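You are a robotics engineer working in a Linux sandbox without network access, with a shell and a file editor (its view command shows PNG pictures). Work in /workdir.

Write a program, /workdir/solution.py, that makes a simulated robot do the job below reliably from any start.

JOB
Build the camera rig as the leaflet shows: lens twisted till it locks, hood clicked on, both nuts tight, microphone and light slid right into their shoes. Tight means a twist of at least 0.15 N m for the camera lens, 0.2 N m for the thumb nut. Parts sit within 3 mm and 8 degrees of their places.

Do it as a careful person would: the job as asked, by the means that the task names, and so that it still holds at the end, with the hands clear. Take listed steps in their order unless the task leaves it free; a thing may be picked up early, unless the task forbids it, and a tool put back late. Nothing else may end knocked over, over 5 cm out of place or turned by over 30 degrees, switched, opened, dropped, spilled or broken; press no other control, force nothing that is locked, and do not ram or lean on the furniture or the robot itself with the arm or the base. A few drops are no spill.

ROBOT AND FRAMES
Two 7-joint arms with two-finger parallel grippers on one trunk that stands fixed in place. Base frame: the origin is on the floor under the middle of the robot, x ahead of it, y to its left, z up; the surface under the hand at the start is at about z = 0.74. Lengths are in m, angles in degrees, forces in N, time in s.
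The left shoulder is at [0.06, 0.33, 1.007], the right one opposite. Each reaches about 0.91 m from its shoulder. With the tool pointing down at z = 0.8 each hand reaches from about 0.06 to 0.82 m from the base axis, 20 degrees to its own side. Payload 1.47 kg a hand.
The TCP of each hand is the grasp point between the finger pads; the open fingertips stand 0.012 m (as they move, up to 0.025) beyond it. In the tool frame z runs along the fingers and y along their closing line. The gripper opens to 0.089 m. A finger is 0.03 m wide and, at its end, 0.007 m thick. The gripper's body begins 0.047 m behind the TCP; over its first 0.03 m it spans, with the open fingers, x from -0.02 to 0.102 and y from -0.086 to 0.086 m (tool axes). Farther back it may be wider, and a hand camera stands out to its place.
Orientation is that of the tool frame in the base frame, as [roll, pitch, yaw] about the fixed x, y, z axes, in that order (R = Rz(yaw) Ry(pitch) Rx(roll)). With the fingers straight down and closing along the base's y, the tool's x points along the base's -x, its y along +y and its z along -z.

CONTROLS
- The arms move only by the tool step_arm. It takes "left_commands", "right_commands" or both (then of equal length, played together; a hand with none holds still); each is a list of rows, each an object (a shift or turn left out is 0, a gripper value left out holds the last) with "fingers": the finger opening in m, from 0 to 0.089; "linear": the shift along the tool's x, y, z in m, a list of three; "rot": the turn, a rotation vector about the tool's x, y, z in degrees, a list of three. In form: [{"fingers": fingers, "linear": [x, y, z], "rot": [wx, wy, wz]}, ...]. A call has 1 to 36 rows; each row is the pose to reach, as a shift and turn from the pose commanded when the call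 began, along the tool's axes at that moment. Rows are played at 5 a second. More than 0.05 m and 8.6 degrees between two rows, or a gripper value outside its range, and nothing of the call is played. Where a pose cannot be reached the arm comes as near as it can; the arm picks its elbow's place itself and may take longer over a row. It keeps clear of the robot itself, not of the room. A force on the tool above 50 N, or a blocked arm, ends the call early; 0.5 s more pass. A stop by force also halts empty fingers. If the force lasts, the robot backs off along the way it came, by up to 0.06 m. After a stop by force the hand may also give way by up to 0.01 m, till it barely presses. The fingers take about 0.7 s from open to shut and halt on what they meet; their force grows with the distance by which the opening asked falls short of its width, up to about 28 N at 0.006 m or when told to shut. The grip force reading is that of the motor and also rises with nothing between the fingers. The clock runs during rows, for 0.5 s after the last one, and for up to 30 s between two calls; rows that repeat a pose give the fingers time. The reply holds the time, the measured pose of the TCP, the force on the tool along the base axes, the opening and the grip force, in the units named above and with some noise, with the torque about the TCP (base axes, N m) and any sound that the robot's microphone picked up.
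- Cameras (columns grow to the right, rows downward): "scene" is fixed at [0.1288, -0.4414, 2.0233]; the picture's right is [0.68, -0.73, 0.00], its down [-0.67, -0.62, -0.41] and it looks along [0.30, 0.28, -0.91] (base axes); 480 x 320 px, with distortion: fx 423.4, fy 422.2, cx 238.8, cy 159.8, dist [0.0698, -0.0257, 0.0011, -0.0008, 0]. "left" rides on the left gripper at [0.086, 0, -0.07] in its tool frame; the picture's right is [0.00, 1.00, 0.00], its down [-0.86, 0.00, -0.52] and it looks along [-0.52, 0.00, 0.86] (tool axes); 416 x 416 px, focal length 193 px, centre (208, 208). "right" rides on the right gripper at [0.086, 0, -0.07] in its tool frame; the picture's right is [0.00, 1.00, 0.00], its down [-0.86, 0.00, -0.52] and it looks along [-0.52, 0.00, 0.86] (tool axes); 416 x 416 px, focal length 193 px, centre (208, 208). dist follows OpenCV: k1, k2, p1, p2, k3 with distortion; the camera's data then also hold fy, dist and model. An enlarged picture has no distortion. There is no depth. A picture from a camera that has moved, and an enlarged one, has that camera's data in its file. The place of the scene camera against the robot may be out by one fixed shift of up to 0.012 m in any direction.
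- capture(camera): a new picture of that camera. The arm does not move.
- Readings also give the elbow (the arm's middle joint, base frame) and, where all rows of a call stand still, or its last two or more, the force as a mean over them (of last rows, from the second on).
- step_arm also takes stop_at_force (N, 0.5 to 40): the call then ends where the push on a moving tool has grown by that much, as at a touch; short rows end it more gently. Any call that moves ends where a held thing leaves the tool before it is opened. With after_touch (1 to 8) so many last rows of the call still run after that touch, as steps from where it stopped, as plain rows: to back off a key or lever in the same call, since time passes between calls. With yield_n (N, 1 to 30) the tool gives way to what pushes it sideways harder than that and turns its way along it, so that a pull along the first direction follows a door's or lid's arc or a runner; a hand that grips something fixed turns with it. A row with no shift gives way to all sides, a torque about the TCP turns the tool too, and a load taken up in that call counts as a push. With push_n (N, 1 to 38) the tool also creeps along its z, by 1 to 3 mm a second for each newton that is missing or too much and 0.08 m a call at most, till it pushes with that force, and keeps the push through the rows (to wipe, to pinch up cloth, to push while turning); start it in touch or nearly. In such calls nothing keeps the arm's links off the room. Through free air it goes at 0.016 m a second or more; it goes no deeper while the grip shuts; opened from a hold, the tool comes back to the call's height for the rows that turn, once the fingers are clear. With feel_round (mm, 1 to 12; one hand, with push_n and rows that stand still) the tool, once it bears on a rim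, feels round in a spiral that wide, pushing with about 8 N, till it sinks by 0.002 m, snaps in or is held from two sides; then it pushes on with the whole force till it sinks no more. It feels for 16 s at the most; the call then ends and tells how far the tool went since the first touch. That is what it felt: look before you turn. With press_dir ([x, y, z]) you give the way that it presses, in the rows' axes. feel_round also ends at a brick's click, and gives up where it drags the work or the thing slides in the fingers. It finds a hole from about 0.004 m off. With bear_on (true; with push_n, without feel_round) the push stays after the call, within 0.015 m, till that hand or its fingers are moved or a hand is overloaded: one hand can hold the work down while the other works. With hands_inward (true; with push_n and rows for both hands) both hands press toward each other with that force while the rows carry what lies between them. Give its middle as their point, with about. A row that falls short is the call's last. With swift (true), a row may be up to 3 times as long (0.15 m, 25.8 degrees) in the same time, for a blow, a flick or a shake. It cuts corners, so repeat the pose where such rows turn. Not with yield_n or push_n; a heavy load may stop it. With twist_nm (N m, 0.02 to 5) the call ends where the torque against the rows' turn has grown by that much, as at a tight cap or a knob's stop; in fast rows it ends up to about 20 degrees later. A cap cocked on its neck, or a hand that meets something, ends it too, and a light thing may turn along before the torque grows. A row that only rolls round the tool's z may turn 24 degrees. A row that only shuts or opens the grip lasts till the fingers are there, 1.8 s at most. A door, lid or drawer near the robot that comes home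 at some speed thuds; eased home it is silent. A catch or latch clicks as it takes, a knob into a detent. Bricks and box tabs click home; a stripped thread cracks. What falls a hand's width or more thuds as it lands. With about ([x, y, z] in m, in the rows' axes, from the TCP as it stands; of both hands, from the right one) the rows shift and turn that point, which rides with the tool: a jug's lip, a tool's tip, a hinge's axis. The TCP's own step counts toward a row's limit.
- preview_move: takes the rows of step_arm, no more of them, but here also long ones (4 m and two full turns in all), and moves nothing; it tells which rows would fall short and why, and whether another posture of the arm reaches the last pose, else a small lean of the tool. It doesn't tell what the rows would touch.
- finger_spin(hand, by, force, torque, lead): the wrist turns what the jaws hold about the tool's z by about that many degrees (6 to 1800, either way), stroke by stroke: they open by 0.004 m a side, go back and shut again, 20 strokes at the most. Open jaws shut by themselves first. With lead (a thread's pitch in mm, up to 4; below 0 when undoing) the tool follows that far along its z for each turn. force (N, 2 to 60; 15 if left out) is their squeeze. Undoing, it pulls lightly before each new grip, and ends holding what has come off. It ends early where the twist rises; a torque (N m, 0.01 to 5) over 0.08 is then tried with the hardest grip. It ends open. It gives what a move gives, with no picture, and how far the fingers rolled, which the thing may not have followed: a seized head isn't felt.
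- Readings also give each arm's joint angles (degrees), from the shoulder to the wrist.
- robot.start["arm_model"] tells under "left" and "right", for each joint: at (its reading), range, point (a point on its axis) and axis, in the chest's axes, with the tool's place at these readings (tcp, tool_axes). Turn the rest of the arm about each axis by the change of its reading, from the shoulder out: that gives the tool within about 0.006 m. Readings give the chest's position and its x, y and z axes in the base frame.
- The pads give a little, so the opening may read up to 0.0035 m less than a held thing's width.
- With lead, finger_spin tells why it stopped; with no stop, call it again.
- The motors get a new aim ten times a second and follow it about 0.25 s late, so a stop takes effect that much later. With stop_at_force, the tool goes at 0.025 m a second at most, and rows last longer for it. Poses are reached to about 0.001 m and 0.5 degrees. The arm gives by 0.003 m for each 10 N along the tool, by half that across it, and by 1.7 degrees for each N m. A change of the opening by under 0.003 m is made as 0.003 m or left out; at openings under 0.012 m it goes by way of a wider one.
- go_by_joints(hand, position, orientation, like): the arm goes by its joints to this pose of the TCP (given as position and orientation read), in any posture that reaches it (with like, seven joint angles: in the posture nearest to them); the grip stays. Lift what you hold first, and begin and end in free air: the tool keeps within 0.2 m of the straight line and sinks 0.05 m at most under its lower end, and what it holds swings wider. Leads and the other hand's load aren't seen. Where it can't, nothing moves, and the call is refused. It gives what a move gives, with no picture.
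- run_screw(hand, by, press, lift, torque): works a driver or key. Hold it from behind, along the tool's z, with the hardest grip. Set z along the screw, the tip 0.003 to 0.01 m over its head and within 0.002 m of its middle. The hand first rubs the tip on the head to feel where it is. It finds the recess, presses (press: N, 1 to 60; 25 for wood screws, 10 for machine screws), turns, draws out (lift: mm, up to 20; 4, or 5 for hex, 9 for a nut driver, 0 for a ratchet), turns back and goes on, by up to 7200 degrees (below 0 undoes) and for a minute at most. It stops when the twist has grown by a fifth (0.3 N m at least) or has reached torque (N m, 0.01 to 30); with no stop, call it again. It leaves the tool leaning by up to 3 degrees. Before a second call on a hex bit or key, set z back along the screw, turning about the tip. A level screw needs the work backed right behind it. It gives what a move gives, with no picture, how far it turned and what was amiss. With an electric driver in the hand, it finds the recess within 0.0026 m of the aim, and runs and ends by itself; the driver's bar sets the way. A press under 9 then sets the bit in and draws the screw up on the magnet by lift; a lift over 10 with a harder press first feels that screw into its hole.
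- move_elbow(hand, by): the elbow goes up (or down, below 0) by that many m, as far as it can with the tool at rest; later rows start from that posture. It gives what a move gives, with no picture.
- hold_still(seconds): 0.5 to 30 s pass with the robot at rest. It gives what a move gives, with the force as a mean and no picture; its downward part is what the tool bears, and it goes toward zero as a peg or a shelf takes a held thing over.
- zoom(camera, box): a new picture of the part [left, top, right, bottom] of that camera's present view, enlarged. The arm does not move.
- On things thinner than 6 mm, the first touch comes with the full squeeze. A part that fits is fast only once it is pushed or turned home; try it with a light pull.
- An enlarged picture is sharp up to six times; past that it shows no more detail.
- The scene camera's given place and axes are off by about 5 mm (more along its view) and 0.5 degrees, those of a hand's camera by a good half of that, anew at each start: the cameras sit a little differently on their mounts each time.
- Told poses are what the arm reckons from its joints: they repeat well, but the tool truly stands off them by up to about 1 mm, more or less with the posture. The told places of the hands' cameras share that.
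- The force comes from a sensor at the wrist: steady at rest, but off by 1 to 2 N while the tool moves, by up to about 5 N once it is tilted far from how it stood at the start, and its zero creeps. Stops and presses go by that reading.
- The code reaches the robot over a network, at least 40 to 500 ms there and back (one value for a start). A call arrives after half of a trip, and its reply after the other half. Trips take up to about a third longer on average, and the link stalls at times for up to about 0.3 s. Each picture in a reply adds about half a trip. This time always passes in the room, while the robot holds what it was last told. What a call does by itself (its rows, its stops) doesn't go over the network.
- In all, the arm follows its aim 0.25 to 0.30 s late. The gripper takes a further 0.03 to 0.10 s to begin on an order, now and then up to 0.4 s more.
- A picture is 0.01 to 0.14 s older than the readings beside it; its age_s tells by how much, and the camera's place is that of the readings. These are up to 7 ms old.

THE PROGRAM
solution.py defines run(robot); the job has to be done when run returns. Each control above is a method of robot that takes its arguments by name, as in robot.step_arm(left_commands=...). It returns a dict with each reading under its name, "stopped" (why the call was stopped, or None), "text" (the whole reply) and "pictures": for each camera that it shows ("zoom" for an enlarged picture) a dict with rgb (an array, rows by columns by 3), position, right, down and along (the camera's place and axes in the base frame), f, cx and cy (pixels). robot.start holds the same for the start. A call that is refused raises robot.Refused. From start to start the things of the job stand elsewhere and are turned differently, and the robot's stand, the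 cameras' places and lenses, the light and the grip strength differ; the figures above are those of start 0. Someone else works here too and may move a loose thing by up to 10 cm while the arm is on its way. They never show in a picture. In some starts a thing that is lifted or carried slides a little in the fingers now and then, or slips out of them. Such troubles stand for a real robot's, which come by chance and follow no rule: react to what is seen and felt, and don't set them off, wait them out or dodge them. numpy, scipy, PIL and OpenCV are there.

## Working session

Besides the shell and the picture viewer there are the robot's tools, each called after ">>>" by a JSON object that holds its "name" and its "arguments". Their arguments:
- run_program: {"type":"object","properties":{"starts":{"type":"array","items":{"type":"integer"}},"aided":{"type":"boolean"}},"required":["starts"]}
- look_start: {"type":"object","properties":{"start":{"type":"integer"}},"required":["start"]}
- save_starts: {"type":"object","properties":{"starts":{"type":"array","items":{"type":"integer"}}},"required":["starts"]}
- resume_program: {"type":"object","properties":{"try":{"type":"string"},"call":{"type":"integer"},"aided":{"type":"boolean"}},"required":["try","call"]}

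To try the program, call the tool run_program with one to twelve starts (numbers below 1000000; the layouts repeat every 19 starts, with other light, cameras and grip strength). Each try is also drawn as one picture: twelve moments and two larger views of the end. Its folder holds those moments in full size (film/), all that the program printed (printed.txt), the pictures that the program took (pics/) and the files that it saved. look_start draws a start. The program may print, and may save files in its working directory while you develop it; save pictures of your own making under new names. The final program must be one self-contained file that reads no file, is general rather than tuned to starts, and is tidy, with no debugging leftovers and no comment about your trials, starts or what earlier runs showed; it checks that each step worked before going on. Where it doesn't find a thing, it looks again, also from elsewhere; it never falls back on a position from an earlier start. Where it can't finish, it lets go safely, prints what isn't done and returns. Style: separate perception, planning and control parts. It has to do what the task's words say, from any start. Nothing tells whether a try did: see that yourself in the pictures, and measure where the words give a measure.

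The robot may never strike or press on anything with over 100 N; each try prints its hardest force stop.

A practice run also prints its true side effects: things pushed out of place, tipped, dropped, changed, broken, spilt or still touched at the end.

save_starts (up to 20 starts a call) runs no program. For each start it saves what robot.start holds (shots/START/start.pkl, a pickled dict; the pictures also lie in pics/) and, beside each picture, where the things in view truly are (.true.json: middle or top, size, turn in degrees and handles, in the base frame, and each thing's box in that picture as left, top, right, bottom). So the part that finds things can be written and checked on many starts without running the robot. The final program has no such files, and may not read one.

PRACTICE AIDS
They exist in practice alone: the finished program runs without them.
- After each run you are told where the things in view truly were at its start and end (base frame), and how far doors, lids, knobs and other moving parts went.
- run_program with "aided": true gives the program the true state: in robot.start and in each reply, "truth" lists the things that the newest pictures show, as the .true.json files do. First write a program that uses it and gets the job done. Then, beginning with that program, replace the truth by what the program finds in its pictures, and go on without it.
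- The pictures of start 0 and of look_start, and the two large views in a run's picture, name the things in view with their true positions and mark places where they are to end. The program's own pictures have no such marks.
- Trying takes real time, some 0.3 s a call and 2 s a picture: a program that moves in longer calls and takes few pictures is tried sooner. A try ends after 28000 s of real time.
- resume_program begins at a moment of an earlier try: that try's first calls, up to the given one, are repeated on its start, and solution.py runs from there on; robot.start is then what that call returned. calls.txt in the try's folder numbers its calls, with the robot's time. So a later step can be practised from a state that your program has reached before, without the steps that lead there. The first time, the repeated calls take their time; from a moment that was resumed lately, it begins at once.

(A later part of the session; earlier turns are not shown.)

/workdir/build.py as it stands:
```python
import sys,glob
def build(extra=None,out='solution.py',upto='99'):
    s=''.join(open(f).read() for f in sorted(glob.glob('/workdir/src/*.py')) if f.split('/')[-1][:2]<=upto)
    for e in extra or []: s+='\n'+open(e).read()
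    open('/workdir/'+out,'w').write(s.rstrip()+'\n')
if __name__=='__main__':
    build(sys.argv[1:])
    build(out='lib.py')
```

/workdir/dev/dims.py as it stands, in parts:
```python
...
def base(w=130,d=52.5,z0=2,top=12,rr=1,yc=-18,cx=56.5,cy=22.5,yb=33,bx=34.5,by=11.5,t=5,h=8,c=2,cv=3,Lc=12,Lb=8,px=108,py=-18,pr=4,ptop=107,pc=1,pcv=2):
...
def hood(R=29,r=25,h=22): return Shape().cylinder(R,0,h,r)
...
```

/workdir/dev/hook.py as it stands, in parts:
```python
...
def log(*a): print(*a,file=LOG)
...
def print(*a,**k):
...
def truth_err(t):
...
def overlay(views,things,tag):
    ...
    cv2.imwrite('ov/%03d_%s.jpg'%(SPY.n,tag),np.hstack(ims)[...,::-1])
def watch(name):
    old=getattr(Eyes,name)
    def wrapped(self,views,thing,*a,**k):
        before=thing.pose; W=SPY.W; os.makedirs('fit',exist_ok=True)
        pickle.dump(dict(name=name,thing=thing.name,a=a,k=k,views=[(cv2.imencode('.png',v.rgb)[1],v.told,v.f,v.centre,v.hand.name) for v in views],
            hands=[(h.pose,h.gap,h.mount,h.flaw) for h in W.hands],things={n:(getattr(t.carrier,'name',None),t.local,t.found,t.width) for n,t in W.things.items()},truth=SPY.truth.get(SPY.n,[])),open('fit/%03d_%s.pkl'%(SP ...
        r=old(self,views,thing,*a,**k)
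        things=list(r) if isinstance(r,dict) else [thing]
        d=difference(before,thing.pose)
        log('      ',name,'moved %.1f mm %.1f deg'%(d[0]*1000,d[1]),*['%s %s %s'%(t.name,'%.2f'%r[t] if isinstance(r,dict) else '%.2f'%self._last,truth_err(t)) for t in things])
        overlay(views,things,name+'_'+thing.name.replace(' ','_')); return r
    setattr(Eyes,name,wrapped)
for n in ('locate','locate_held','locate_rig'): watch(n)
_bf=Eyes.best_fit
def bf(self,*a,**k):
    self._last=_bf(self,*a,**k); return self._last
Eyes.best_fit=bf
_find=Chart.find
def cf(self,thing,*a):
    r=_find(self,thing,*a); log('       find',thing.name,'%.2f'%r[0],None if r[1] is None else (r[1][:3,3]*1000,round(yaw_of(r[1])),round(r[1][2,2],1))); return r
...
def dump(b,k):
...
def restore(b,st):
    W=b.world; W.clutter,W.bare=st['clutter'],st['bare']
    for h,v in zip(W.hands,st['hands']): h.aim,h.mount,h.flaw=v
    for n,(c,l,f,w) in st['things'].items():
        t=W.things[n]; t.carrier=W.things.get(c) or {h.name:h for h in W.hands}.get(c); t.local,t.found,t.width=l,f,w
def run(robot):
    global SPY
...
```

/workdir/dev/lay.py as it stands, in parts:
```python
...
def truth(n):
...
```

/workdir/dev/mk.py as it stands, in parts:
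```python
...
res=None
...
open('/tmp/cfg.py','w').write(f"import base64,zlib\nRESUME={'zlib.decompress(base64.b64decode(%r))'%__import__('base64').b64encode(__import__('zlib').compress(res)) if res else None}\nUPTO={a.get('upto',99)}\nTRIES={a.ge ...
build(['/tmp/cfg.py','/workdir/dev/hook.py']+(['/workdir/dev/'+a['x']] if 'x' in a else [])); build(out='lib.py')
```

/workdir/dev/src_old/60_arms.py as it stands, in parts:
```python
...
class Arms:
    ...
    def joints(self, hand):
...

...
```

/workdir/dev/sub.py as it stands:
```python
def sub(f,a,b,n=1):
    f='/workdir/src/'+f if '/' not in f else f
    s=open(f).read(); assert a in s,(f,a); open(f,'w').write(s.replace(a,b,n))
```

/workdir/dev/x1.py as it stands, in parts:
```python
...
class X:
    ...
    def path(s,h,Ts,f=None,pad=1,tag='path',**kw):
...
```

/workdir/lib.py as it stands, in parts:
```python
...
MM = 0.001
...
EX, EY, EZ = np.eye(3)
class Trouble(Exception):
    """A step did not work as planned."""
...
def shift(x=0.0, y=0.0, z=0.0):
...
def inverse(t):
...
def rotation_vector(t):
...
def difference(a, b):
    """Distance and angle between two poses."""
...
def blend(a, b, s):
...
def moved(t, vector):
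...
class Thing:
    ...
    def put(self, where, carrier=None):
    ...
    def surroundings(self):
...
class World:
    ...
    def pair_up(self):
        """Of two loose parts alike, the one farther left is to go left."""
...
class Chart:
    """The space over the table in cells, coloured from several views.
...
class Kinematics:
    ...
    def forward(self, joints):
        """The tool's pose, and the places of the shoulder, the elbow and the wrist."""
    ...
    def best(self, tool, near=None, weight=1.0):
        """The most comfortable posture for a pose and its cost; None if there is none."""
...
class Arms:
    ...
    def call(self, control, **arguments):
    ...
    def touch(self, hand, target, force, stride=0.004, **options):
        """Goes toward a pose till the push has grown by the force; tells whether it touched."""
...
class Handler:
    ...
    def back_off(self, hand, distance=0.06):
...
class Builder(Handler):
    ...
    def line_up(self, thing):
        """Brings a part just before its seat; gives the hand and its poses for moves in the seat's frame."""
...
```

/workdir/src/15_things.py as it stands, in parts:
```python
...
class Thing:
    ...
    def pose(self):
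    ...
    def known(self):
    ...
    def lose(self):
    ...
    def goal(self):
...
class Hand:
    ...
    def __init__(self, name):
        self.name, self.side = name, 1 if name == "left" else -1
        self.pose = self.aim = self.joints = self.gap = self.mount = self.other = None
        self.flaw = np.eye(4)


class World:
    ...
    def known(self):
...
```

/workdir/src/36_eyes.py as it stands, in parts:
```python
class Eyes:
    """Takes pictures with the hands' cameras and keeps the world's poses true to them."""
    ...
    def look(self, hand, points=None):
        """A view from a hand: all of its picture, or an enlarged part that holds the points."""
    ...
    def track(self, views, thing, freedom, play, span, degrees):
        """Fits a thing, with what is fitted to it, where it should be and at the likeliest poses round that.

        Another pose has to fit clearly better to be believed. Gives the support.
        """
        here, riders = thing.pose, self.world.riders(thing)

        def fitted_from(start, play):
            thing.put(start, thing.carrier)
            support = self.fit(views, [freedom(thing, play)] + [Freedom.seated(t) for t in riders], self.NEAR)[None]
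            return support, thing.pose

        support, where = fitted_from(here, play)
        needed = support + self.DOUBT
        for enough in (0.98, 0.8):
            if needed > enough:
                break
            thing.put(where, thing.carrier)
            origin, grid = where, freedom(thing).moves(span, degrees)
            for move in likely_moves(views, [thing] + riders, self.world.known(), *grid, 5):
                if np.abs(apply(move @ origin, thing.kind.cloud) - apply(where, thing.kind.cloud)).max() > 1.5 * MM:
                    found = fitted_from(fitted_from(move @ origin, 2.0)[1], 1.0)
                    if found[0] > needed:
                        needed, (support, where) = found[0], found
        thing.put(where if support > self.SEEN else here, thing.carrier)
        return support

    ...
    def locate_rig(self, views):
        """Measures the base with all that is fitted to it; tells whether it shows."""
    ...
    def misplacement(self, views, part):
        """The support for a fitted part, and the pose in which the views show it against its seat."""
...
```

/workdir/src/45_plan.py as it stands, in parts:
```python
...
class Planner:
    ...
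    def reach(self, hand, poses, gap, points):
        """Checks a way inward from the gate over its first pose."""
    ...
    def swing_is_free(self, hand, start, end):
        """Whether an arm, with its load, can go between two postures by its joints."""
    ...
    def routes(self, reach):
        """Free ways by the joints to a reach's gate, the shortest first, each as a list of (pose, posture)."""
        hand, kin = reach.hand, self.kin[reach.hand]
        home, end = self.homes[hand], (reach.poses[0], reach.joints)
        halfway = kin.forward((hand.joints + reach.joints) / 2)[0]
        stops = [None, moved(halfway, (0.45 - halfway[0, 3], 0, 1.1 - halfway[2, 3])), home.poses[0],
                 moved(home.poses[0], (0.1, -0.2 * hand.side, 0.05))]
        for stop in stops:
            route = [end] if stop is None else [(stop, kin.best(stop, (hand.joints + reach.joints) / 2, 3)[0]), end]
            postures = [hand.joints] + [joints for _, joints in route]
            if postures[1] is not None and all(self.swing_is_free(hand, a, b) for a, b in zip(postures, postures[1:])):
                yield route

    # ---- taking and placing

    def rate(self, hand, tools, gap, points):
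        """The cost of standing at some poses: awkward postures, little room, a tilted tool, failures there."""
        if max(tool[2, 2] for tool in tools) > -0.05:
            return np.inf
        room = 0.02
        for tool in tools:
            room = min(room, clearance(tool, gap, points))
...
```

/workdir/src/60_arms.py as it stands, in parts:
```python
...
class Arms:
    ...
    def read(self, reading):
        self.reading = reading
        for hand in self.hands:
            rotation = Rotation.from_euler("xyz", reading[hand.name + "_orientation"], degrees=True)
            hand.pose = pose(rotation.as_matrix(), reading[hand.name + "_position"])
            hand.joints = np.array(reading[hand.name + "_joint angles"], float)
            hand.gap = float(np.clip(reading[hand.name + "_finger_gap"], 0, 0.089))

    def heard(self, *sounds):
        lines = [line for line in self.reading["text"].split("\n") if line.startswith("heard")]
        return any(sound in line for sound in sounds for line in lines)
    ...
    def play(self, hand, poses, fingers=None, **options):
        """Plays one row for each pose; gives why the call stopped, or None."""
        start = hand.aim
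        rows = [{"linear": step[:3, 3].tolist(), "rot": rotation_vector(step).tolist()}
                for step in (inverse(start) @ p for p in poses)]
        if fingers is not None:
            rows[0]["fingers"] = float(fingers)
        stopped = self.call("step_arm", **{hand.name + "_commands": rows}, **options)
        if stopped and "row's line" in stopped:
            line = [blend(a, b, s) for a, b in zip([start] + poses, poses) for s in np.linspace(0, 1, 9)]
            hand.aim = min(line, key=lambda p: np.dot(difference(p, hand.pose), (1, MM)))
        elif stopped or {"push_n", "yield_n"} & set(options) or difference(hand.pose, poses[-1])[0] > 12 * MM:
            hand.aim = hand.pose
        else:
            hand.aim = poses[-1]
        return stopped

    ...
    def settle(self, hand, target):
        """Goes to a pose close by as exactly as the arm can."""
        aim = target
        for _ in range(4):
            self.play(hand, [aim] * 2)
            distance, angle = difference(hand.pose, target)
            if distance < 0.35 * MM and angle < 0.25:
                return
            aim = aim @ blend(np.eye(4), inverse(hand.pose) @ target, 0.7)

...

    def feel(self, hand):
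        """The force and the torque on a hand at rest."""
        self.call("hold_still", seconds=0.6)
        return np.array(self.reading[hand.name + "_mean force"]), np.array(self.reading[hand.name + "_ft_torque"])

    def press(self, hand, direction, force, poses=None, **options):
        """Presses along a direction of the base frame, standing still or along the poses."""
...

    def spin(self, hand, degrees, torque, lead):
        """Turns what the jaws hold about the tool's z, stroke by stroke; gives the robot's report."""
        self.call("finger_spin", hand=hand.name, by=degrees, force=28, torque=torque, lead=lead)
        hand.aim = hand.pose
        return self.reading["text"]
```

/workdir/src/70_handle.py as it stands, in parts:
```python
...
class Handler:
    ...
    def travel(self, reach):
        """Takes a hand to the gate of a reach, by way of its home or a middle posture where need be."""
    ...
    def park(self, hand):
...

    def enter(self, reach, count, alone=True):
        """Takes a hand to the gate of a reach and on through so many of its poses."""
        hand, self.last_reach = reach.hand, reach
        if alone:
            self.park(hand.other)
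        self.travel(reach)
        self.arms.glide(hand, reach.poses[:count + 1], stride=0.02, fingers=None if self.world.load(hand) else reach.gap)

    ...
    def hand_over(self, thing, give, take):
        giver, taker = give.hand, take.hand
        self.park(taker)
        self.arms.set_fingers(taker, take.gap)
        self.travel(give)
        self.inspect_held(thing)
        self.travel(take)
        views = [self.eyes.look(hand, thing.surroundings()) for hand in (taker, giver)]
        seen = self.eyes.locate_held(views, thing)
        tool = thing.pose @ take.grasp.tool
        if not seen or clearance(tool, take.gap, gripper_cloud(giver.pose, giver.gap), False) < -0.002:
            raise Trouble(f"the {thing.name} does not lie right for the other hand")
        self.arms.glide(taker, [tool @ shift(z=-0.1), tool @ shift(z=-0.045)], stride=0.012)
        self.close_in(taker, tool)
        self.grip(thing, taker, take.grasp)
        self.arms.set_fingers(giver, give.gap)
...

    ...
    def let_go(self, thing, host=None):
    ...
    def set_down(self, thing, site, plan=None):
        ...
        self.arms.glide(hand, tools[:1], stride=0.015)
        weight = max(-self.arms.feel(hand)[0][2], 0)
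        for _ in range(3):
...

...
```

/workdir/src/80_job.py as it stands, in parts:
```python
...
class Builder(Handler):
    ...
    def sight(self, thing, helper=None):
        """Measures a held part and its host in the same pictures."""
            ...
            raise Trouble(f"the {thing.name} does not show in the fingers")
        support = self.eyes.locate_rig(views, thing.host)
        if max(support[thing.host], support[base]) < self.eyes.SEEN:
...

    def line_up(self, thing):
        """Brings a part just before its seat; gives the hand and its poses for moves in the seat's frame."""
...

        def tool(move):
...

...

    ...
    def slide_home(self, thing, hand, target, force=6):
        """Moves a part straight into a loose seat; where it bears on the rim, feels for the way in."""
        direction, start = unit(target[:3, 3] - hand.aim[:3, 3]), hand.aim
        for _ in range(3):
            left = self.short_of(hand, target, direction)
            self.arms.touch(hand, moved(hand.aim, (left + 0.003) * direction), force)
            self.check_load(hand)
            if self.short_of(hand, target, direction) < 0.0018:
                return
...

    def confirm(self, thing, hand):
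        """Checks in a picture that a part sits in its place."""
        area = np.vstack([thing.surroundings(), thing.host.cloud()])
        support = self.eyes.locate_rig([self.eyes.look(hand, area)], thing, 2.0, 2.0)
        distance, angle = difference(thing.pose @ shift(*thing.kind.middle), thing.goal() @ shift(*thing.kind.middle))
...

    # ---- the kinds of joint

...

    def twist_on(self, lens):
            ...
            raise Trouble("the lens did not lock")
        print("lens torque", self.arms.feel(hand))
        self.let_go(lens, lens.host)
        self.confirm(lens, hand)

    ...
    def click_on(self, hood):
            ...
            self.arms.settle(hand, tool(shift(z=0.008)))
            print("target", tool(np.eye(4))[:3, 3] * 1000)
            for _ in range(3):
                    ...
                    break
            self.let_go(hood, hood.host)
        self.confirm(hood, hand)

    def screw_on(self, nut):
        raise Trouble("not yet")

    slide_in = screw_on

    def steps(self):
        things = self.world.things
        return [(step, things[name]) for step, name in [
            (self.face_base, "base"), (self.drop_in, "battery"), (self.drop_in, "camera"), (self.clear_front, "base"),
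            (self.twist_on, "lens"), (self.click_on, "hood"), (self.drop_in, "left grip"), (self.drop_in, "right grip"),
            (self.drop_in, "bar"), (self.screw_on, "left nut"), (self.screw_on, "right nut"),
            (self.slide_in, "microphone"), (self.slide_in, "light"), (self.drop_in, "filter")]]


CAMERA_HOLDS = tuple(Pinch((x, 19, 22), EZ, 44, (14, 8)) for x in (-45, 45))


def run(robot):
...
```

```bash
cd /workdir && python3 - <<'EOF'
import sys; sys.path.insert(0,'dev')
from sub import sub
sub('36_eyes.py',"for enough in (0.98, 0.8):","for enough in (0.98, 0.9):")
# arms
sub('60_arms.py','''        elif stopped or {"push_n", "yield_n"} & set(options) or difference(hand.pose, poses[-1])[0] > 12 * MM:
''','''        elif stopped or "push_n" in options or "out of reach" in self.reading["text"]:
''')
sub('60_arms.py','''            hand.gap = float(np.clip(reading[hand.name + "_finger_gap"], 0, 0.089))
''','''            hand.gap = float(np.clip(reading[hand.name + "_finger_gap"], 0, 0.089))
            hand.force = np.array(reading.get(hand.name + "_mean force", reading[hand.name + "_force"]))
            hand.torque = np.array(reading[hand.name + "_ft_torque"])
''')
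sub('15_things.py',"self.gap = self.mount = self.other = None","self.gap = self.force = self.torque = self.mount = self.other = None")
sub('60_arms.py','''        for _ in range(4):
            self.play(hand, [aim] * 2)
            distance, angle = difference(hand.pose, target)
            if distance < 0.35 * MM and angle < 0.25:
''','''        for _ in range(3):
            self.play(hand, [aim] * 2)
            distance, angle = difference(hand.pose, target)
            if distance < 0.5 * MM and angle < 0.3:
''')
s=open('src/60_arms.py').read()
a=s.index("    def feel("); b=s.index("    def spin")
s=s[:a]+'''    def press(self, hand, direction, force, **options):
        """Presses along a direction of the base frame, standing still."""
        way = hand.aim[:3, :3].T @ direction
        return self.play(hand, [hand.aim] * 5, push_n=force, press_dir=way.tolist(), **options)

    def nudge(self, hand, step):
        """Shifts the aim by a short step and reads the force at rest."""
        aim = moved(hand.aim, step)
        self.play(hand, [blend(hand.aim, aim, 0.5)] + [aim] * 4)

    def relax(self, hand, free):
        """Gives way till the force is as it was in free air, so that the hand won't spring when it lets go."""
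        for _ in range(4):
            load = hand.force - free
            if np.linalg.norm(load) < 2.5:
                break
            self.nudge(hand, 0.45 * MM * load)
        if difference(hand.aim, hand.pose)[0] > 3 * MM:
            hand.aim = hand.pose

'''+s[b:]
open('src/60_arms.py','w').write(s)
sub('70_handle.py',"max(-self.arms.feel(hand)[0][2], 0)","max(-hand.force[2], 0)")
sub('70_handle.py','''        if alone:
            self.park(hand.other)
''','''        if alone:
            self.make_room(hand)
''')
sub('70_handle.py','''    def enter(self''','''    def make_room(self, hand):
        """Sends the other hand home; where this one is in its way, it goes home first."""
        try:
            self.park(hand.other)
        except Trouble:
            self.park(hand)
            self.park(hand.other)

    def enter(self''')
s=open('src/70_handle.py').read()
s=s.replace("                self.park(hand.other)\n                self.travel(reach)\n                views","                self.make_room(hand)\n                self.travel(reach)\n                views").replace("            self.park(hand.other)\n            for reach in self.planner.cal","            self.make_room(hand)\n            for reach in self.planner.cal").replace("        self.park(taker)\n","        self.make_room(giver)\n")
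open('src/70_handle.py','w').write(s)
# routes
s=open('src/45_plan.py').read()
a=s.index("        home, end = self.homes[hand], (reach"); b=s.index("    # ---- taking and placing")
s=s[:a]+'''        home, middle = self.homes[hand], (hand.joints + reach.joints) / 2
        halfway = kin.forward(middle)[0]
        stops = [(moved(halfway, (0.45 - halfway[0, 3], 0, 1.1 - halfway[2, 3])), middle), (home.poses[0], middle),
                 (moved(home.poses[0], (0.1, -0.2 * hand.side, 0.05)), middle)]
        escapes = [(moved(hand.pose, (dx, dy * hand.side, dz)), hand.joints)
                   for dy, dz, dx in itertools.product((0.15, 0), (0, 0.14), (0, -0.08, 0.1))]
        for stages in [[]] + [[stop] for stop in stops + escapes] + [[e, (home.poses[0], home.joints)] for e in escapes]:
            route = [(tool, kin.best(tool, near, 3)[0]) for tool, near in stages] + [(reach.poses[0], reach.joints)]
            postures = [hand.joints] + [joints for _, joints in route]
            if all(b is not None and self.swing_is_free(hand, a, b) for a, b in zip(postures, postures[1:])):
                yield route

'''+s[b:]
open('src/45_plan.py','w').write(s)
# job
s=open('src/80_job.py').read()
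a=s.index("        support = self.eyes.locate_rig(views, thing.host)"); b=s.index("    def line_up")
s=s[:a]+'''        if not self.eyes.locate_rig(views):
            base.lose()
            raise Trouble("the base is not where it was")

'''+s[b:]
a=s.index("        support = self.eyes.locate_rig([self.eyes.look(hand, area)]"); b=s.index("    # ---- the kinds of joint")
s=s[:a]+'''        views = [self.eyes.look(hand, area)]
        self.eyes.locate_rig(views)
        support, offset = self.eyes.misplacement(views, thing)
        print("confirm", thing.name, round(support, 2), offset[:3, 3] * 1000, rotation_vector(offset))

'''+s[b:]
a=s.index('            print("target"'); b=s.index("            self.let_go(hood, hood.host)")
s=s[:a]+'''            free = hand.force
            self.slide_home(hood, hand, tool(shift(z=0.002)))
            clicked = self.shove(hand, -hood.goal()[:3, 2], free, 30)
            print("hood", clicked)
'''+s[b:]
s=s.replace('''    def confirm(''','''    def shove(self, hand, direction, free, limit):
        """Pushes harder step by step, till a catch is heard or up to a limit; tells whether it was heard."""
        for _ in range(14):
            heard = self.arms.heard("snap", "click")
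            if heard or (free - hand.force) @ direction > limit:
                break
            self.arms.nudge(hand, 0.003 * direction)
        self.arms.relax(hand, free)
        return heard

    def confirm(''')
s=s.replace('''        print("lens torque", self.arms.feel(hand))\n''','''        print("lens torque", hand.torque)\n''')
open('src/80_job.py','w').write(s)
# hook
s=open('dev/hook.py').read()
a=s.index("def watch(name)"); b=s.index("_find=Chart.find")
s=s[:a]+'''def watch(name):
    old=getattr(Eyes,name)
    def wrapped(self,views,*a,**k):
        W=SPY.W; thing=a[0] if a else W.base; before=thing.pose; os.makedirs('fit',exist_ok=True); self.sup=[]
        pickle.dump(dict(name=name,thing=thing.name,views=[(cv2.imencode('.png',v.rgb)[1],v.told,v.f,v.centre,v.hand.name) for v in views],
            hands=[(h.pose,h.gap,h.mount,h.flaw) for h in W.hands],things={n:(getattr(t.carrier,'name',None),t.local,t.found,t.width) for n,t in W.things.items()},truth=SPY.truth.get(SPY.n,[])),open('fit/%03d_%s.pkl'%(SPY.n,name),'wb'))
        r=old(self,views,*a,**k)
        d=difference(before,thing.pose)
        log('      ',name,thing.name,'moved %.1f mm %.1f deg'%(d[0]*1000,d[1]),self.sup,truth_err(thing))
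        if name!='locate_held' or thing.carrier.pose[2,3]>0.99:
            overlay(views,[t for t in W.known() if t.carrier or t in (thing,W.base)],name+'_'+thing.name.replace(' ','_'))
        return r
    setattr(Eyes,name,wrapped)
for n in ('locate','locate_held','locate_rig','misplacement'): watch(n)
_t=Eyes.track
def trk(self,*a):
    r=_t(self,*a); self.sup.append(round(float(r),2)); return r
Eyes.track=trk; Eyes.sup=[]
'''+s[b:]
s=s.replace("t.local,t.found,t.width=l,f,w","t.local,t.found,t.width=l,f,w\n        if t.fitted: t.local=t.seat")
open('dev/hook.py','w').write(s)
EOF
cat > dev/lg.sh <<'EOF'
#!/bin/bash
# lg.sh RUN FROM TO : compact log
f=$(ls -d /workdir/runs/$1*|head -1)/log.txt
awk -v a=${2:-0} -v b=${3:-99999} '/^[0-9]+ t/{n=$1} n>=a&&n<=b' $f | grep -v "look zoom\|look capture" | sed 's/  */ /g; s/stopped in row/STOP/; s/ (left hand)//; s/ (right hand)//; s/changed by as much as was asked/force/; s/stop_at_force/saf/' | cut -c1-${W:-200}
EOF
chmod +x dev/lg.sh; python3 dev/mk.py from=025_start0:5 upto=9 tries=1
```

```text
resume 025_start0 call 152
```

>>> {"name": "resume_program", "arguments": {"try": "025_start0", "call": 152, "aided": true}}

```text
start 0: the program ran to its end; ended at 561 s after 124 calls; force stops 0; side effects: none; picture: runs/027_start0/film.png
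truly, at the start (base frame, m): rig base middle [0.572, -0.14, 0.793], turned -99.0 degrees; video camera middle [0.4, -0.078, 0.765], turned -86.0 degrees; battery pack middle [0.446, -0.419, 0.765], turned 166.0 degrees; top bar middle [0.732, -0.218, 0.762], turned -79.0 degrees; wooden grip middle [0.694, 0.041, 0.777], turned -29.0 degrees; wooden grip middle [0.355, 0.119, 0.777], turned -145.0 degrees; shotgun microphone middle [0.431, 0.054, 0.758], turned -16.0 degrees; video light middle [0.49, -0.338, 0.77], turned -176.0 degrees; amber filter middle [0.605, -0.397, 0.774], turned -74.0 degrees; camera lens middle [0.429, -0.186, 0.764], turned -81.0 degrees; lens hood middle [0.396, -0.28, 0.751], turned -34.0 degrees; thumb nut middle [0.58, 0.087, 0.747], turned -43.0 degrees; thumb nut middle [0.497, 0.06, 0.747], turned 124.0 degrees; large sail middle [0.455, -0.508, 0.784], turned -90.0 degrees; filter block middle [0.604, -0.397, 0.749], turned -74.0 degrees; large sail middle [0.455, -0.563, 0.784], turned -90.0 degrees
truly, at the end (base frame, m): rig base middle [0.577, -0.145, 0.793], turned -98.0 degrees; video camera middle [0.556, -0.141, 0.787], turned -98.0 degrees; battery pack middle [0.608, -0.15, 0.778], turned 81.0 degrees; top bar middle [0.559, -0.142, 0.835], turned -98.0 degrees; wooden grip middle [0.543, -0.249, 0.79], turned 173.0 degrees; wooden grip middle [0.575, -0.035, 0.79], turned 143.0 degrees; shotgun microphone middle [0.431, 0.054, 0.758], turned -16.0 degrees; video light middle [0.49, -0.338, 0.77], turned -176.0 degrees; amber filter middle [0.605, -0.397, 0.774], turned -74.0 degrees; camera lens middle [0.512, -0.135, 0.786], turned 82.0 degrees; lens hood middle [0.484, -0.131, 0.786], turned -98.0 degrees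; thumb nut middle [0.58, 0.087, 0.747], turned -43.0 degrees; thumb nut middle [0.497, 0.06, 0.747], turned 124.0 degrees; bar rest middle [0.732, -0.218, 0.747], turned -79.0 degrees; filter block middle [0.604, -0.397, 0.749], turned -74.0 degrees; rig leaflet middle [0.901, -0.167, 0.873], turned -92.0 degrees
hood True
confirm hood 0.91 [-0.04  0.07  0.45] [-0.54  0.21 -0.  ]
confirm left grip 0.9 [-1.36 -1.69 -1.41] [ 0.01 -0.12 -0.  ]
confirm right grip 0.89 [0.55 0.28 0.52] [ 0.57 -0.48  0.  ]
confirm bar 0.8 [-0.1   0.33  0.3 ] [-0.03  0.1   0.08]
real 219 cpu 28
```

```bash
cd /workdir && dev/lg.sh 027 180 | grep -v "swing\|settle"
```

```text
181 t356 click_on>slide_home>touch {'saf': 6} l [ 459.6 -126.2 792.3] F[-0.1 0.5 0. ] g57.5 STOP 3: force 
182 t373 click_on>slide_home>press {'push_n': 8, 'feel_round': 3} l [ 464.8 -126.3 793.2] F[-7.95 0.72 0.75] g57.5 ['the left tool went since the first touch: [0.0052, 0.0001, 0.0007]']
183 t374 click_on>slide_home>touch {'saf': 6} l [ 464.8 -126.5 793.3] F[-9.7 1.6 -1.2] g57.5 
184 t376 click_on>shove>nudge l [ 465.2 -127.1 793.1] F[-12.67 2.63 -0.46] g57.5 
185 t378 click_on>shove>nudge l [ 466.5 -128.2 793. ] F[-15.01 3.19 0.28] g57.5 
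186 t380 click_on>shove>nudge l [ 468.2 -129.3 792.6] F[-16.25 3.17 0.5 ] g57.5 
187 t381 click_on>shove>nudge l [ 470.3 -129.4 792.2] F[-18.08 3.76 0.62] g57.5 ['heard: snap']
188 t383 shove>relax>nudge l [ 469.5 -128. 792.7] F[-7.41 -3.1 -3.69] g57.5 
189 t385 shove>relax>nudge l [ 469.3 -128.2 792.2] F[-4.32 -2.1 -2.07] g57.5 
190 t386 shove>relax>nudge l [ 469. -128.2 792. ] F[-3.17 0.15 -1.09] g57.5 
191 t388 shove>relax>nudge l [ 468.9 -128.1 791.7] F[-2.26 -1.4 -0.3 ] g57.5 
## hood True
192 t389 click_on>let_go>set_fingers l [ 469.9 -127.4 791.7] F[-0.79 -0.51 0.08] g66.7 
193 t392 let_go>back_off>glide l [ 418. -120.5 822.2] F[ 0.1 -0.2 0. ] g66.7 
194 t393 __exit__>steadied>set_fingers r [564.7 -95.1 814.7] F[-0.13 0.17 0.08] g55.7 
195 t395 steadied>back_off>glide r [563.9 -78.9 872.5] F[-0.2 -0.4 -0.2] g55.7 
196 t398 steadied>rise>glide r [ 564.5 -78.9 1000.8] F[-0.6 0.2 -0.1] g55.7 
 locate_rig base moved 4.9 mm 0.7 deg [0.85] err[-0.6 0.3 0.7]
 misplacement hood moved 0.5 mm 0.1 deg [] err[ 1.3 -0.1 -1.3]
## confirm hood 0.91 [-0.04 0.07 0.45] [-0.54 0.21 -0. ]
STATE 6 call 197
 plan left grip [('right', 'tilt 15', 'tcp', array([ 3.5 , 0. , 55.05]), 'gap 50'), ('right', 'tilt 15', 'tcp', array([ 3.5 , 0. , 55.05]), 'gap 41')] False
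198 t404 cpu3.5 travel>rise>glide l [ 417.8 -120.9 1000.1] F[-0.2 0.3 -0.2] g66.7 
202 t415 pick>enter>glide r [376.2 132.4 877.6] F[-0.4 0.1 0.4] g49.7 
 locate left grip moved 1.2 mm 0.1 deg [0.91] err[ 0.7 0.3 -0.4]
204 t417 bring>pick>glide r [368.1 126.2 833.1] F[-0.4 -0.2 0.1] g49.7 
 locate left grip moved 0.3 mm 0.0 deg [0.93] err[ 0.6 0.2 -0.7]
206 t420 pick>close_in>touch {'saf': 6} r [358.6 120.8 794.5] F[-0.4 0.2 0.4] g49.7 
207 t421 pick>grip>set_fingers r [358.6 120.8 794.6] F[-0.51 0.13 0.19] g31.3 
208 t423 bring>pick>glide r [358.9 121.7 824.7] F[-0.2 -0.5 -0.5] g31.3 
209 t426 pick>rise>glide r [ 358.3 121.6 1000.3] F[-0.3 0.2 0.3] g31.3 
 locate_held left grip moved 1.1 mm 0.3 deg [0.92] err[ 1.6 0.2 -1. ]
212 t429 line_up>enter>glide r [ 576.9 -37.7 1000.2] F[-0.02 -0.12 -0.22] g31.3 
213 t431 drop_in>line_up>glide r [577.4 -37.4 932.3] F[-0.3 0.2 -0.3] g31.3 
 locate_held left grip moved 1.1 mm 0.3 deg [0.91] err[ 0.5 0.3 -1.2]
 locate_rig base moved 1.3 mm 0.5 deg [0.77] err[-1. 0.1 0.2]
215 t434 cpu1.3 drop_in>line_up>glide r [578.7 -38. 932.7] F[-0.4 0.3 -0.4] g31.3 
216 t436 drop_in>line_up>touch {'saf': 5} r [578.7 -37.9 906.9] F[-0.5 0. -0.1] g31.3 
 locate_held left grip moved 0.4 mm 0.3 deg [0.89] err[ 0.3 0.5 -0.8]
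 locate_rig base moved 0.2 mm 0.1 deg [0.76] err[-0.8 -0. 0.2]
221 t443 drop_in>slide_home>touch {'saf': 6} r [579.8 -39. 900.9] F[-0.4 -0.3 -0.2] g30.8 STOP 4: force 
222 t452 drop_in>slide_home>press {'push_n': 8, 'feel_round': 3} r [578.6 -39.1 820.9] F[-0.72 -0.23 0.51] g30.8 ['the right tool went since the first touch: [-0.001, -0.0004, -0.08]']
223 t454 drop_in>slide_home>touch {'saf': 6} r [579.2 -39. 807.4] F[-0.6 0.1 3. ] g30.8 
224 t455 drop_in>let_go>set_fingers r [578.2 -39.8 805.4] F[-0.41 0.14 0.52] g40.7 
225 t457 let_go>back_off>glide r [590.5 -49.4 863.8] F[-0.2 0.2 0. ] g40.7 
 locate_rig base moved 0.5 mm 0.1 deg [0.77] err[-0.5 0.2 0.1]
 misplacement left grip moved 0.1 mm 0.0 deg [] err[ 0.5 -0.4 -1.1]
## confirm left grip 0.9 [-1.36 -1.69 -1.41] [ 0.01 -0.12 -0. ]
STATE 7 call 226
 plan right grip [('right', 'tilt 15', 'tcp', array([ 3.5 , 0. , 55.05]), 'gap 50'), ('right', 'tilt 15', 'tcp', array([ 3.5 , 0. , 55.05]), 'gap 41')] False
227 t463 cpu3.9 travel>rise>glide r [ 590.2 -48.2 1000.3] F[-0.4 0.2 0.2] g40.7 
229 t469 pick>enter>glide r [680.6 20.2 876.6] F[-0.1 0.1 0.1] g49.7 
 locate right grip moved 1.4 mm 0.1 deg [0.85] err[ 0.1 0.1 -1. ]
231 t472 bring>pick>glide r [687.4 29.4 832.5] F[-0.4 0.2 0.1] g49.7 
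 locate right grip moved 0.7 mm 0.2 deg [0.93] err[ 0.1 0.6 -1.3]
233 t474 pick>close_in>touch {'saf': 6} r [692.1 38.9 793.7] F[-0.2 0.3 0.2] g49.7 
234 t476 pick>grip>set_fingers r [692. 38.8 793.7] F[-0.17 0.21 -0.02] g32.0 
235 t478 bring>pick>glide r [692.4 38.9 823.6] F[-0.6 0.2 -0.4] g32.0 
236 t481 pick>rise>glide r [657.3 19. 999.7] F[-0.4 -0.1 -0.8] g32.0 
 locate_held right grip moved 0.5 mm 0.9 deg [0.81] err[ 1. 1.2 -1.2]
239 t487 line_up>enter>glide r [ 543.6 -245.1 999.7] F[-0.29 0.08 -0.37] g32.0 
240 t488 drop_in>line_up>glide r [ 543.4 -246.4 932.9] F[-0.3 0. -0.4] g32.0 
 locate_held right grip moved 1.6 mm 0.8 deg [0.87] err[ 1. -0.6 -1.9]
 locate_rig base moved 1.0 mm 0.1 deg [0.88] err[ 0.1 -0.3 0.6]
242 t491 drop_in>line_up>glide r [ 543.9 -246.8 933.7] F[-0.4 0.1 -0.4] g32.0 
243 t493 drop_in>line_up>touch {'saf': 5} r [ 543.9 -247.2 907.4] F[-0.5 -0.1 -0.5] g32.0 
 locate_held right grip moved 0.4 mm 0.2 deg [0.86] err[ 0.3 0.5 -1.4]
 locate_rig base moved 0.3 mm 0.2 deg [0.83] err[-0.2 -0.2 0.3]
248 t504 drop_in>slide_home>touch {'saf': 6} r [ 543.9 -248. 807.3] F[-1. -0.3 1.9] g32.0 
249 t505 drop_in>let_go>set_fingers r [ 543.4 -247.8 805.8] F[-0.81 -0.04 0.48] g40.7 
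250 t507 let_go>back_off>glide r [ 546.5 -232. 864.3] F[-0.4 0.1 -0.1] g40.7 
 locate_rig base moved 0.1 mm 0.2 deg [0.76] err[-0.2 -0.2 0.4]
 misplacement right grip moved 0.4 mm 0.0 deg [] err[ 0.3 -0.3 -1. ]
## confirm right grip 0.89 [0.55 0.28 0.52] [ 0.57 -0.48 0. ]
STATE 8 call 251
 plan bar [('right', 'tilt 0', 'tcp', array([ 0. , 0. , 19.56]), 'gap 68'), ('right', 'tilt 0', 'tcp', array([ 0. , 0. , 19.56]), 'gap 59')] False
252 t516 cpu6.1 travel>rise>glide r [ 546.5 -232. 1000.3] F[-0.5 -0.1 -0.4] g40.7 
254 t524 pick>enter>glide r [ 732.5 -217.7 856.8] F[-0.5 0.3 -0.2] g68.1 
 locate bar moved 0.1 mm 0.1 deg [0.81, 0.45] err[ 0.1 0.3 -1.4]
256 t527 bring>pick>glide r [ 732.3 -217.9 812.3] F[-0.8 0.3 0.4] g68.1 
 locate bar moved 0.3 mm 0.0 deg [0.81, 0.42] err[ 0.3 0.1 -1.6]
258 t530 pick>close_in>touch {'saf': 6} r [ 732.6 -217.9 772.1] F[-0.5 0.2 0.3] g68.1 
259 t532 pick>grip>set_fingers r [ 732.5 -217.9 772.3] F[-0.59 0.13 0.14] g49.9 
260 t534 bring>pick>glide r [ 732.3 -218.3 802. ] F[-0.3 0.4 -3. ] g49.9 
261 t537 pick>rise>glide r [ 692.5 -224.4 1000. ] F[-0.2 0.3 -2.6] g49.9 
 locate_held bar moved 0.9 mm 0.2 deg [0.81] err[ 0.1 -0.2 -1.7]
264 t541 line_up>enter>glide r [ 559.8 -142.3 999.9] F[-0.37 0.26 -2.54] g49.9 
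265 t543 drop_in>line_up>glide r [ 559.5 -141.8 896.3] F[-0.3 0.3 -2.5] g49.9 
 locate_held bar moved 0.2 mm 0.1 deg [0.81] err[-0.3 0. -1.3]
 locate_rig base moved 0.9 mm 0.4 deg [0.84] err[-0.6 0.5 0.5]
267 t546 cpu1.3 drop_in>line_up>glide r [ 558.8 -141.2 896.7] F[-0.4 0.2 -2.4] g49.9 
268 t548 drop_in>line_up>touch {'saf': 5} r [ 558.5 -140.8 871.2] F[-0.3 0.1 -2.4] g49.9 
 locate_held bar moved 0.1 mm 0.1 deg [0.83] err[-0.2 0.4 -1.6]
 locate_rig base moved 0.9 mm 0.6 deg [0.96] err[-1.2 0.1 -0.2]
271 t552 drop_in>slide_home>touch {'saf': 6} r [ 558.3 -142. 854.4] F[-0.2 -0.7 -1.8] g49.9 STOP 7: force 
272 t556 drop_in>slide_home>press {'push_n': 8, 'feel_round': 3} r [ 558.6 -143. 845.4] F[-1.7 -1.37 3.75] g49.9 STOP 5: it sank and bears again, or is held from two sides ['the right tool went since 
273 t557 drop_in>slide_home>touch {'saf': 6} r [ 559. -142.6 845.4] F[-1.8 -0.3 2.7] g49.9 
274 t559 drop_in>let_go>set_fingers r [ 558.8 -142.6 845.5] F[-0.59 0.06 -0.3 ] g59.1 
275 t561 let_go>back_off>glide r [ 558. -143.2 903.2] F[-0.6 0.3 0.2] g59.1 
 locate_rig base moved 0.3 mm 0.2 deg [0.84] err[-0.9 0.2 -0. ]
 misplacement bar moved 0.3 mm 0.1 deg [] err[-0.5 -0.2 -1.3]
## confirm bar 0.8 [-0.1 0.33 0.3 ] [-0.03 0.1 0.08]
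STATE 9 call 276
## real 219 cpu 28
```

```bash
cd /workdir && cat > dev/y2.py <<'EOF'
def short(t): return ' | '.join(l for l in t.split('\n') if not l.startswith(('left_','right_','chest','t:','truth')))
def extra(b):
    W=b.world; nut=W.things['left nut']; W.pair_up()
    hand,tool=b.line_up(nut)
    print('seat',tool(np.eye(4))[:3,3]*1000, 'post top contact at', tool(shift(z=0.0108))[2,3]*1000)
    b.arms.touch(hand,tool(shift(z=-0.002)),4,0.002)
    print('touch',hand.pose[:3,3]*1000,hand.force)
    for k in range(3):
        b.arms.call("finger_spin", hand=hand.name, by=360, force=15, torque=0.3, lead=1.25); hand.aim=hand.pose
        print(short(b.arms.reading['text']), hand.pose[:3,3]*1000, hand.gap, hand.force, hand.joints[6])
        b.eyes.look(hand,nut.surroundings())
        print([ (k,t) for k,t in SPY.truth[SPY.n] if k=='nut'])
EOF
python3 dev/mk.py from=027_start0:9 upto=9 tries=1 x=y2.py
```

```text
resume 027_start0 call 276
```

>>> {"name": "resume_program", "arguments": {"try": "027_start0", "call": 276, "aided": true}}

```text
start 0: the program ran to its end; ended at 670 s after 26 calls; force stops 0; side effects: none; picture: runs/028_start0/film.png
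truly, at the start (base frame, m): rig base middle [0.572, -0.14, 0.793], turned -99.0 degrees; video camera middle [0.4, -0.078, 0.765], turned -86.0 degrees; battery pack middle [0.446, -0.419, 0.765], turned 166.0 degrees; top bar middle [0.732, -0.218, 0.762], turned -79.0 degrees; wooden grip middle [0.694, 0.041, 0.777], turned -29.0 degrees; wooden grip middle [0.355, 0.119, 0.777], turned -145.0 degrees; shotgun microphone middle [0.431, 0.054, 0.758], turned -16.0 degrees; video light middle [0.49, -0.338, 0.77], turned -176.0 degrees; amber filter middle [0.605, -0.397, 0.774], turned -74.0 degrees; camera lens middle [0.429, -0.186, 0.764], turned -81.0 degrees; lens hood middle [0.396, -0.28, 0.751], turned -34.0 degrees; thumb nut middle [0.58, 0.087, 0.747], turned -43.0 degrees; thumb nut middle [0.497, 0.06, 0.747], turned 124.0 degrees; large sail middle [0.455, -0.508, 0.784], turned -90.0 degrees; filter block middle [0.604, -0.397, 0.749], turned -74.0 degrees; large sail middle [0.455, -0.563, 0.784], turned -90.0 degrees
truly, at the end (base frame, m): rig base middle [0.577, -0.145, 0.793], turned -98.0 degrees; video camera middle [0.556, -0.141, 0.787], turned -98.0 degrees; battery pack middle [0.608, -0.15, 0.778], turned 81.0 degrees; top bar middle [0.559, -0.142, 0.835], turned -98.0 degrees; wooden grip middle [0.543, -0.249, 0.79], turned 173.0 degrees; wooden grip middle [0.575, -0.035, 0.79], turned 143.0 degrees; shotgun microphone middle [0.431, 0.054, 0.758], turned -16.0 degrees; video light middle [0.49, -0.338, 0.77], turned -176.0 degrees; amber filter middle [0.605, -0.397, 0.774], turned -74.0 degrees; camera lens middle [0.512, -0.135, 0.786], turned 82.0 degrees; lens hood middle [0.484, -0.131, 0.786], turned -98.0 degrees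; thumb nut middle [0.575, -0.036, 0.847], turned -91.0 degrees; thumb nut middle [0.497, 0.06, 0.747], turned 124.0 degrees; bar rest middle [0.732, -0.218, 0.747], turned -79.0 degrees; rig leaflet middle [0.901, -0.167, 0.873], turned -92.0 degrees; filter block middle [0.604, -0.397, 0.749], turned -74.0 degrees
seat [575.43 -35.25 862.83] post top contact at 873.6260500278656
touch [575.3 -35.9 870.8] [-0.3 -0.3  0.4]
fingers rolled: 360.0 | strokes: 3 [575.5 -36.7 870. ] 0.038 [-0.57  0.29  0.01] 175.1
[('nut', {'name': 'thumb nut', 'centre': [0.575, -0.036, 0.849], 'size': [0.027, 0.027, 0.014], 'yaw': -90.0, 'tilt': 0, 'foot_top_z': [0.842, 0.856]}), ('nut', {'name': 'thumb nut', 'centre': [0.497, 0.06, 0.747], 'size': [0.027, 0.027, 0.014], 'yaw': 124.0, 'tilt': 0, 'foot_top_z': [0.74, 0.754]})]
fingers rolled: 360.0 | strokes: 3 [575.1 -36.5 869.1] 0.038 [-0.46  0.07  0.17] 175.4
[('nut', {'name': 'thumb nut', 'centre': [0.575, -0.036, 0.848], 'size': [0.027, 0.027, 0.014], 'yaw': -90.0, 'tilt': 0, 'foot_top_z': [0.841, 0.855]}), ('nut', {'name': 'thumb nut', 'centre': [0.497, 0.06, 0.747], 'size': [0.027, 0.027, 0.014], 'yaw': 124.0, 'tilt': 0, 'foot_top_z': [0.74, 0.754]})]
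fingers rolled: 360.0 | strokes: 3 [574.5 -36.3 867.9] 0.038 [-0.42  0.11  0.13] 175.6
[('nut', {'name': 'thumb nut', 'centre': [0.575, -0.036, 0.847], 'size': [0.027, 0.027, 0.014], 'yaw': -91.0, 'tilt': 0, 'foot_top_z': [0.84, 0.854]}), ('nut', {'name': 'thumb nut', 'centre': [0.497, 0.06, 0.747], 'size': [0.027, 0.027, 0.014], 'yaw': 124.0, 'tilt': 0, 'foot_top_z': [0.74, 0.754]})]
real 111 cpu 4
```

```bash
cd /workdir && cat > dev/y2.py <<'EOF'
def short(t): return ' | '.join(l for l in t.split('\n') if not l.startswith(('left_','right_','chest','t:','truth')))
def extra(b):
    W=b.world; nut=W.things['left nut']
    hand=min(W.hands,key=lambda h:h.pose[2,3]); hand.aim=hand.pose
    for k in range(3):
        b.arms.call("finger_spin", hand=hand.name, by=1080, force=15, torque=0.35, lead=1.0); hand.aim=hand.pose
        txt=b.arms.reading['text']
        print(short(txt), hand.pose[:3,3]*1000, hand.gap, hand.force, hand.joints[6],b.arms.reading['t'],b.arms.reading['stopped'],[k for k in b.arms.reading if not k.startswith(('left','right','chest'))])
        b.eyes.look(hand)
        print([ t for k,t in SPY.truth[SPY.n] if k=='nut'][0])
EOF
python3 dev/mk.py from=027_start0:9 upto=9 tries=1 x=y2.py; tail -n 3 runs/028_start0/calls.txt
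```

```text
resume 027_start0 call 276
300 642.4 s zoom
301 669.9 s finger_spin
302 670.1 s zoom
```

>>> {"name": "resume_program", "arguments": {"try": "028_start0", "call": 302, "aided": true}}

```text
start 0: the program ran to its end; ended at 796 s after 6 calls; force stops 0; side effects: none; picture: runs/029_start0/film.png
truly, at the start (base frame, m): rig base middle [0.572, -0.14, 0.793], turned -99.0 degrees; video camera middle [0.4, -0.078, 0.765], turned -86.0 degrees; battery pack middle [0.446, -0.419, 0.765], turned 166.0 degrees; top bar middle [0.732, -0.218, 0.762], turned -79.0 degrees; wooden grip middle [0.694, 0.041, 0.777], turned -29.0 degrees; wooden grip middle [0.355, 0.119, 0.777], turned -145.0 degrees; shotgun microphone middle [0.431, 0.054, 0.758], turned -16.0 degrees; video light middle [0.49, -0.338, 0.77], turned -176.0 degrees; amber filter middle [0.605, -0.397, 0.774], turned -74.0 degrees; camera lens middle [0.429, -0.186, 0.764], turned -81.0 degrees; lens hood middle [0.396, -0.28, 0.751], turned -34.0 degrees; thumb nut middle [0.58, 0.087, 0.747], turned -43.0 degrees; thumb nut middle [0.497, 0.06, 0.747], turned 124.0 degrees; large sail middle [0.455, -0.508, 0.784], turned -90.0 degrees; filter block middle [0.604, -0.397, 0.749], turned -74.0 degrees; large sail middle [0.455, -0.563, 0.784], turned -90.0 degrees
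truly, at the end (base frame, m): rig base middle [0.577, -0.145, 0.793], turned -98.0 degrees; video camera middle [0.556, -0.141, 0.787], turned -98.0 degrees; battery pack middle [0.609, -0.15, 0.778], turned 82.0 degrees; top bar middle [0.559, -0.142, 0.835], turned -98.0 degrees; wooden grip middle [0.543, -0.249, 0.79], turned 173.0 degrees; wooden grip middle [0.575, -0.035, 0.79], turned 143.0 degrees; shotgun microphone middle [0.431, 0.054, 0.758], turned -16.0 degrees; video light middle [0.49, -0.338, 0.77], turned -176.0 degrees; amber filter middle [0.605, -0.397, 0.774], turned -74.0 degrees; camera lens middle [0.513, -0.135, 0.786], turned 82.0 degrees; lens hood middle [0.484, -0.131, 0.786], turned -98.0 degrees; thumb nut middle [0.575, -0.036, 0.843], turned -105.0 degrees; thumb nut middle [0.497, 0.06, 0.747], turned 124.0 degrees; bar rest middle [0.732, -0.218, 0.747], turned -79.0 degrees; rig leaflet middle [0.901, -0.167, 0.873], turned -92.0 degrees; filter block middle [0.604, -0.397, 0.749], turned -74.0 degrees
fingers rolled: 900.0 | strokes: 6 [573.9 -36.5 865.5] 0.0384 [-0.47  0.05  0.26] 175.4 730.1 None ['stopped', 'text', 't', 'fingers rolled', 'strokes', 'truth', 'pictures']
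{'name': 'thumb nut', 'centre': [0.575, -0.036, 0.844], 'size': [0.027, 0.027, 0.014], 'yaw': 89.0, 'tilt': 0, 'foot_top_z': [0.837, 0.851]}
fingers rolled: 182.0 | strokes: 4 | stopped: the twist at the wrist rose to the torque asked for [575.4 -36.  865.4] 0.0375 [-0.57 -0.25  0.32] 25.9 762.7 the twist at the wrist rose to the torque asked for ['stopped', 'text', 't', 'fingers rolled', 'strokes', 'truth', 'pictures']
{'name': 'thumb nut', 'centre': [0.575, -0.036, 0.843], 'size': [0.027, 0.027, 0.014], 'yaw': -105.0, 'tilt': 0, 'foot_top_z': [0.836, 0.85]}
fingers rolled: 192.0 | strokes: 5 | stopped: the twist at the wrist rose to the torque asked for [574.8 -35.9 864.6] 0.0384 [-0.52  0.21  0.11] -17.9 796.1 the twist at the wrist rose to the torque asked for ['stopped', 'text', 't', 'fingers rolled', 'strokes', 'truth', 'pictures']
{'name': 'thumb nut', 'centre': [0.575, -0.036, 0.843], 'size': [0.027, 0.027, 0.014], 'yaw': -105.0, 'tilt': 0, 'foot_top_z': [0.836, 0.85]}
real 113 cpu 1
```

```bash
cd /workdir && python3 - <<'EOF'
import sys; sys.path.insert(0,'dev')
from sub import sub
s=open('src/60_arms.py').read()
a=s.index("    def spin")
s=s[:a]+'''    def spin(self, hand, degrees, torque, lead):
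        """Turns what the jaws hold about the tool's z, stroke by stroke; tells whether it came tight."""
        stopped = self.call("finger_spin", hand=hand.name, by=degrees, torque=torque, lead=lead)
        hand.aim = hand.pose
        return "rose to the torque" in (stopped or "")
'''
open('src/60_arms.py','w').write(s)
s=open('src/80_job.py').read()
a=s.index("    def screw_on"); b=s.index("    def steps")
s=s[:a]+'''    def screw_on(self, nut):
        hand, tool = self.line_up(nut)
        self.slide_home(nut, hand, tool(shift(z=0.007)), 4)
        nut.put(nut.goal(), nut.host)
        for _ in range(6):
            if self.arms.spin(hand, 900, 0.35, 1.15):
                break
            self.arms.settle(hand, moved(hand.aim, (nut.pose - hand.aim)[:3, 3] * (1, 1, 0)))
        else:
            raise Trouble(f"the {nut.name} did not come tight")
        self.back_off(hand)
        self.confirm(nut, hand)

    def slide_in(self, thing):
        raise Trouble("not yet")

'''+s[b:]
open('src/80_job.py','w').write(s)
EOF
cat > dev/y3.py <<'EOF'
def extra(b):
    W=b.world; th=W.things['microphone']
    hand,tool=b.line_up(th)
    free=hand.force; G=th.goal()
    def rel(): return (inverse(th.goal())@hand.pose@th.local)[:3,3]*1000, G[:3,:3].T@(hand.force-free)
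    b.arms.touch(hand,tool(shift(0,-0.0235,-0.003)),2,0.002)
    print('down',*rel())
    b.arms.nudge(hand,-0.0008*EZ)
    print('down',*rel())
    for k in range(16):
        b.arms.nudge(hand,0.002*G[:3,1])
        print(k,*rel(),b.arms.heard('snap','click'))
        if abs(rel()[1][1])>9: break
    b.arms.relax(hand,free)
    print('relaxed',*rel())
    b.sight(th)
    print('seen',*rel())
EOF
python3 dev/mk.py from=027_start0:9 upto=11 tries=1 x=y3.py
```

```text
resume 027_start0 call 276
```

>>> {"name": "resume_program", "arguments": {"try": "027_start0", "call": 276, "aided": true}}

```text
start 0: the program ran to its end; ended at 973 s after 66 calls; force stops 0; side effects: none; picture: runs/030_start0/film.png
truly, at the start (base frame, m): rig base middle [0.572, -0.14, 0.793], turned -99.0 degrees; video camera middle [0.4, -0.078, 0.765], turned -86.0 degrees; battery pack middle [0.446, -0.419, 0.765], turned 166.0 degrees; top bar middle [0.732, -0.218, 0.762], turned -79.0 degrees; wooden grip middle [0.694, 0.041, 0.777], turned -29.0 degrees; wooden grip middle [0.355, 0.119, 0.777], turned -145.0 degrees; shotgun microphone middle [0.431, 0.054, 0.758], turned -16.0 degrees; video light middle [0.49, -0.338, 0.77], turned -176.0 degrees; amber filter middle [0.605, -0.397, 0.774], turned -74.0 degrees; camera lens middle [0.429, -0.186, 0.764], turned -81.0 degrees; lens hood middle [0.396, -0.28, 0.751], turned -34.0 degrees; thumb nut middle [0.58, 0.087, 0.747], turned -43.0 degrees; thumb nut middle [0.497, 0.06, 0.747], turned 124.0 degrees; large sail middle [0.455, -0.508, 0.784], turned -90.0 degrees; filter block middle [0.604, -0.397, 0.749], turned -74.0 degrees; large sail middle [0.455, -0.563, 0.784], turned -90.0 degrees
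truly, at the end (base frame, m): rig base middle [0.576, -0.145, 0.793], turned -99.0 degrees; video camera middle [0.556, -0.142, 0.787], turned -99.0 degrees; battery pack middle [0.608, -0.15, 0.778], turned 81.0 degrees; top bar middle [0.559, -0.142, 0.835], turned -99.0 degrees; wooden grip middle [0.543, -0.249, 0.79], turned 172.0 degrees; wooden grip middle [0.576, -0.035, 0.79], turned 143.0 degrees; shotgun microphone middle [0.48, 0.027, 0.758], turned -16.0 degrees; video light middle [0.49, -0.338, 0.77], turned -176.0 degrees; amber filter middle [0.605, -0.397, 0.774], turned -74.0 degrees; camera lens middle [0.512, -0.135, 0.786], turned 81.0 degrees; lens hood middle [0.484, -0.131, 0.786], turned -99.0 degrees; thumb nut middle [0.575, -0.036, 0.843], turned -103.0 degrees; thumb nut middle [0.543, -0.249, 0.843], turned 94.0 degrees; bar rest middle [0.732, -0.218, 0.747], turned -79.0 degrees
confirm left nut 0.8 [0.17 0.49 0.22] [0.57 0.5  0.  ]
confirm right nut 0.82 [-0.22  0.22 -0.55] [0.51 0.45 0.  ]
GAVE UP the microphone is not where it was
real 327 cpu 10
```

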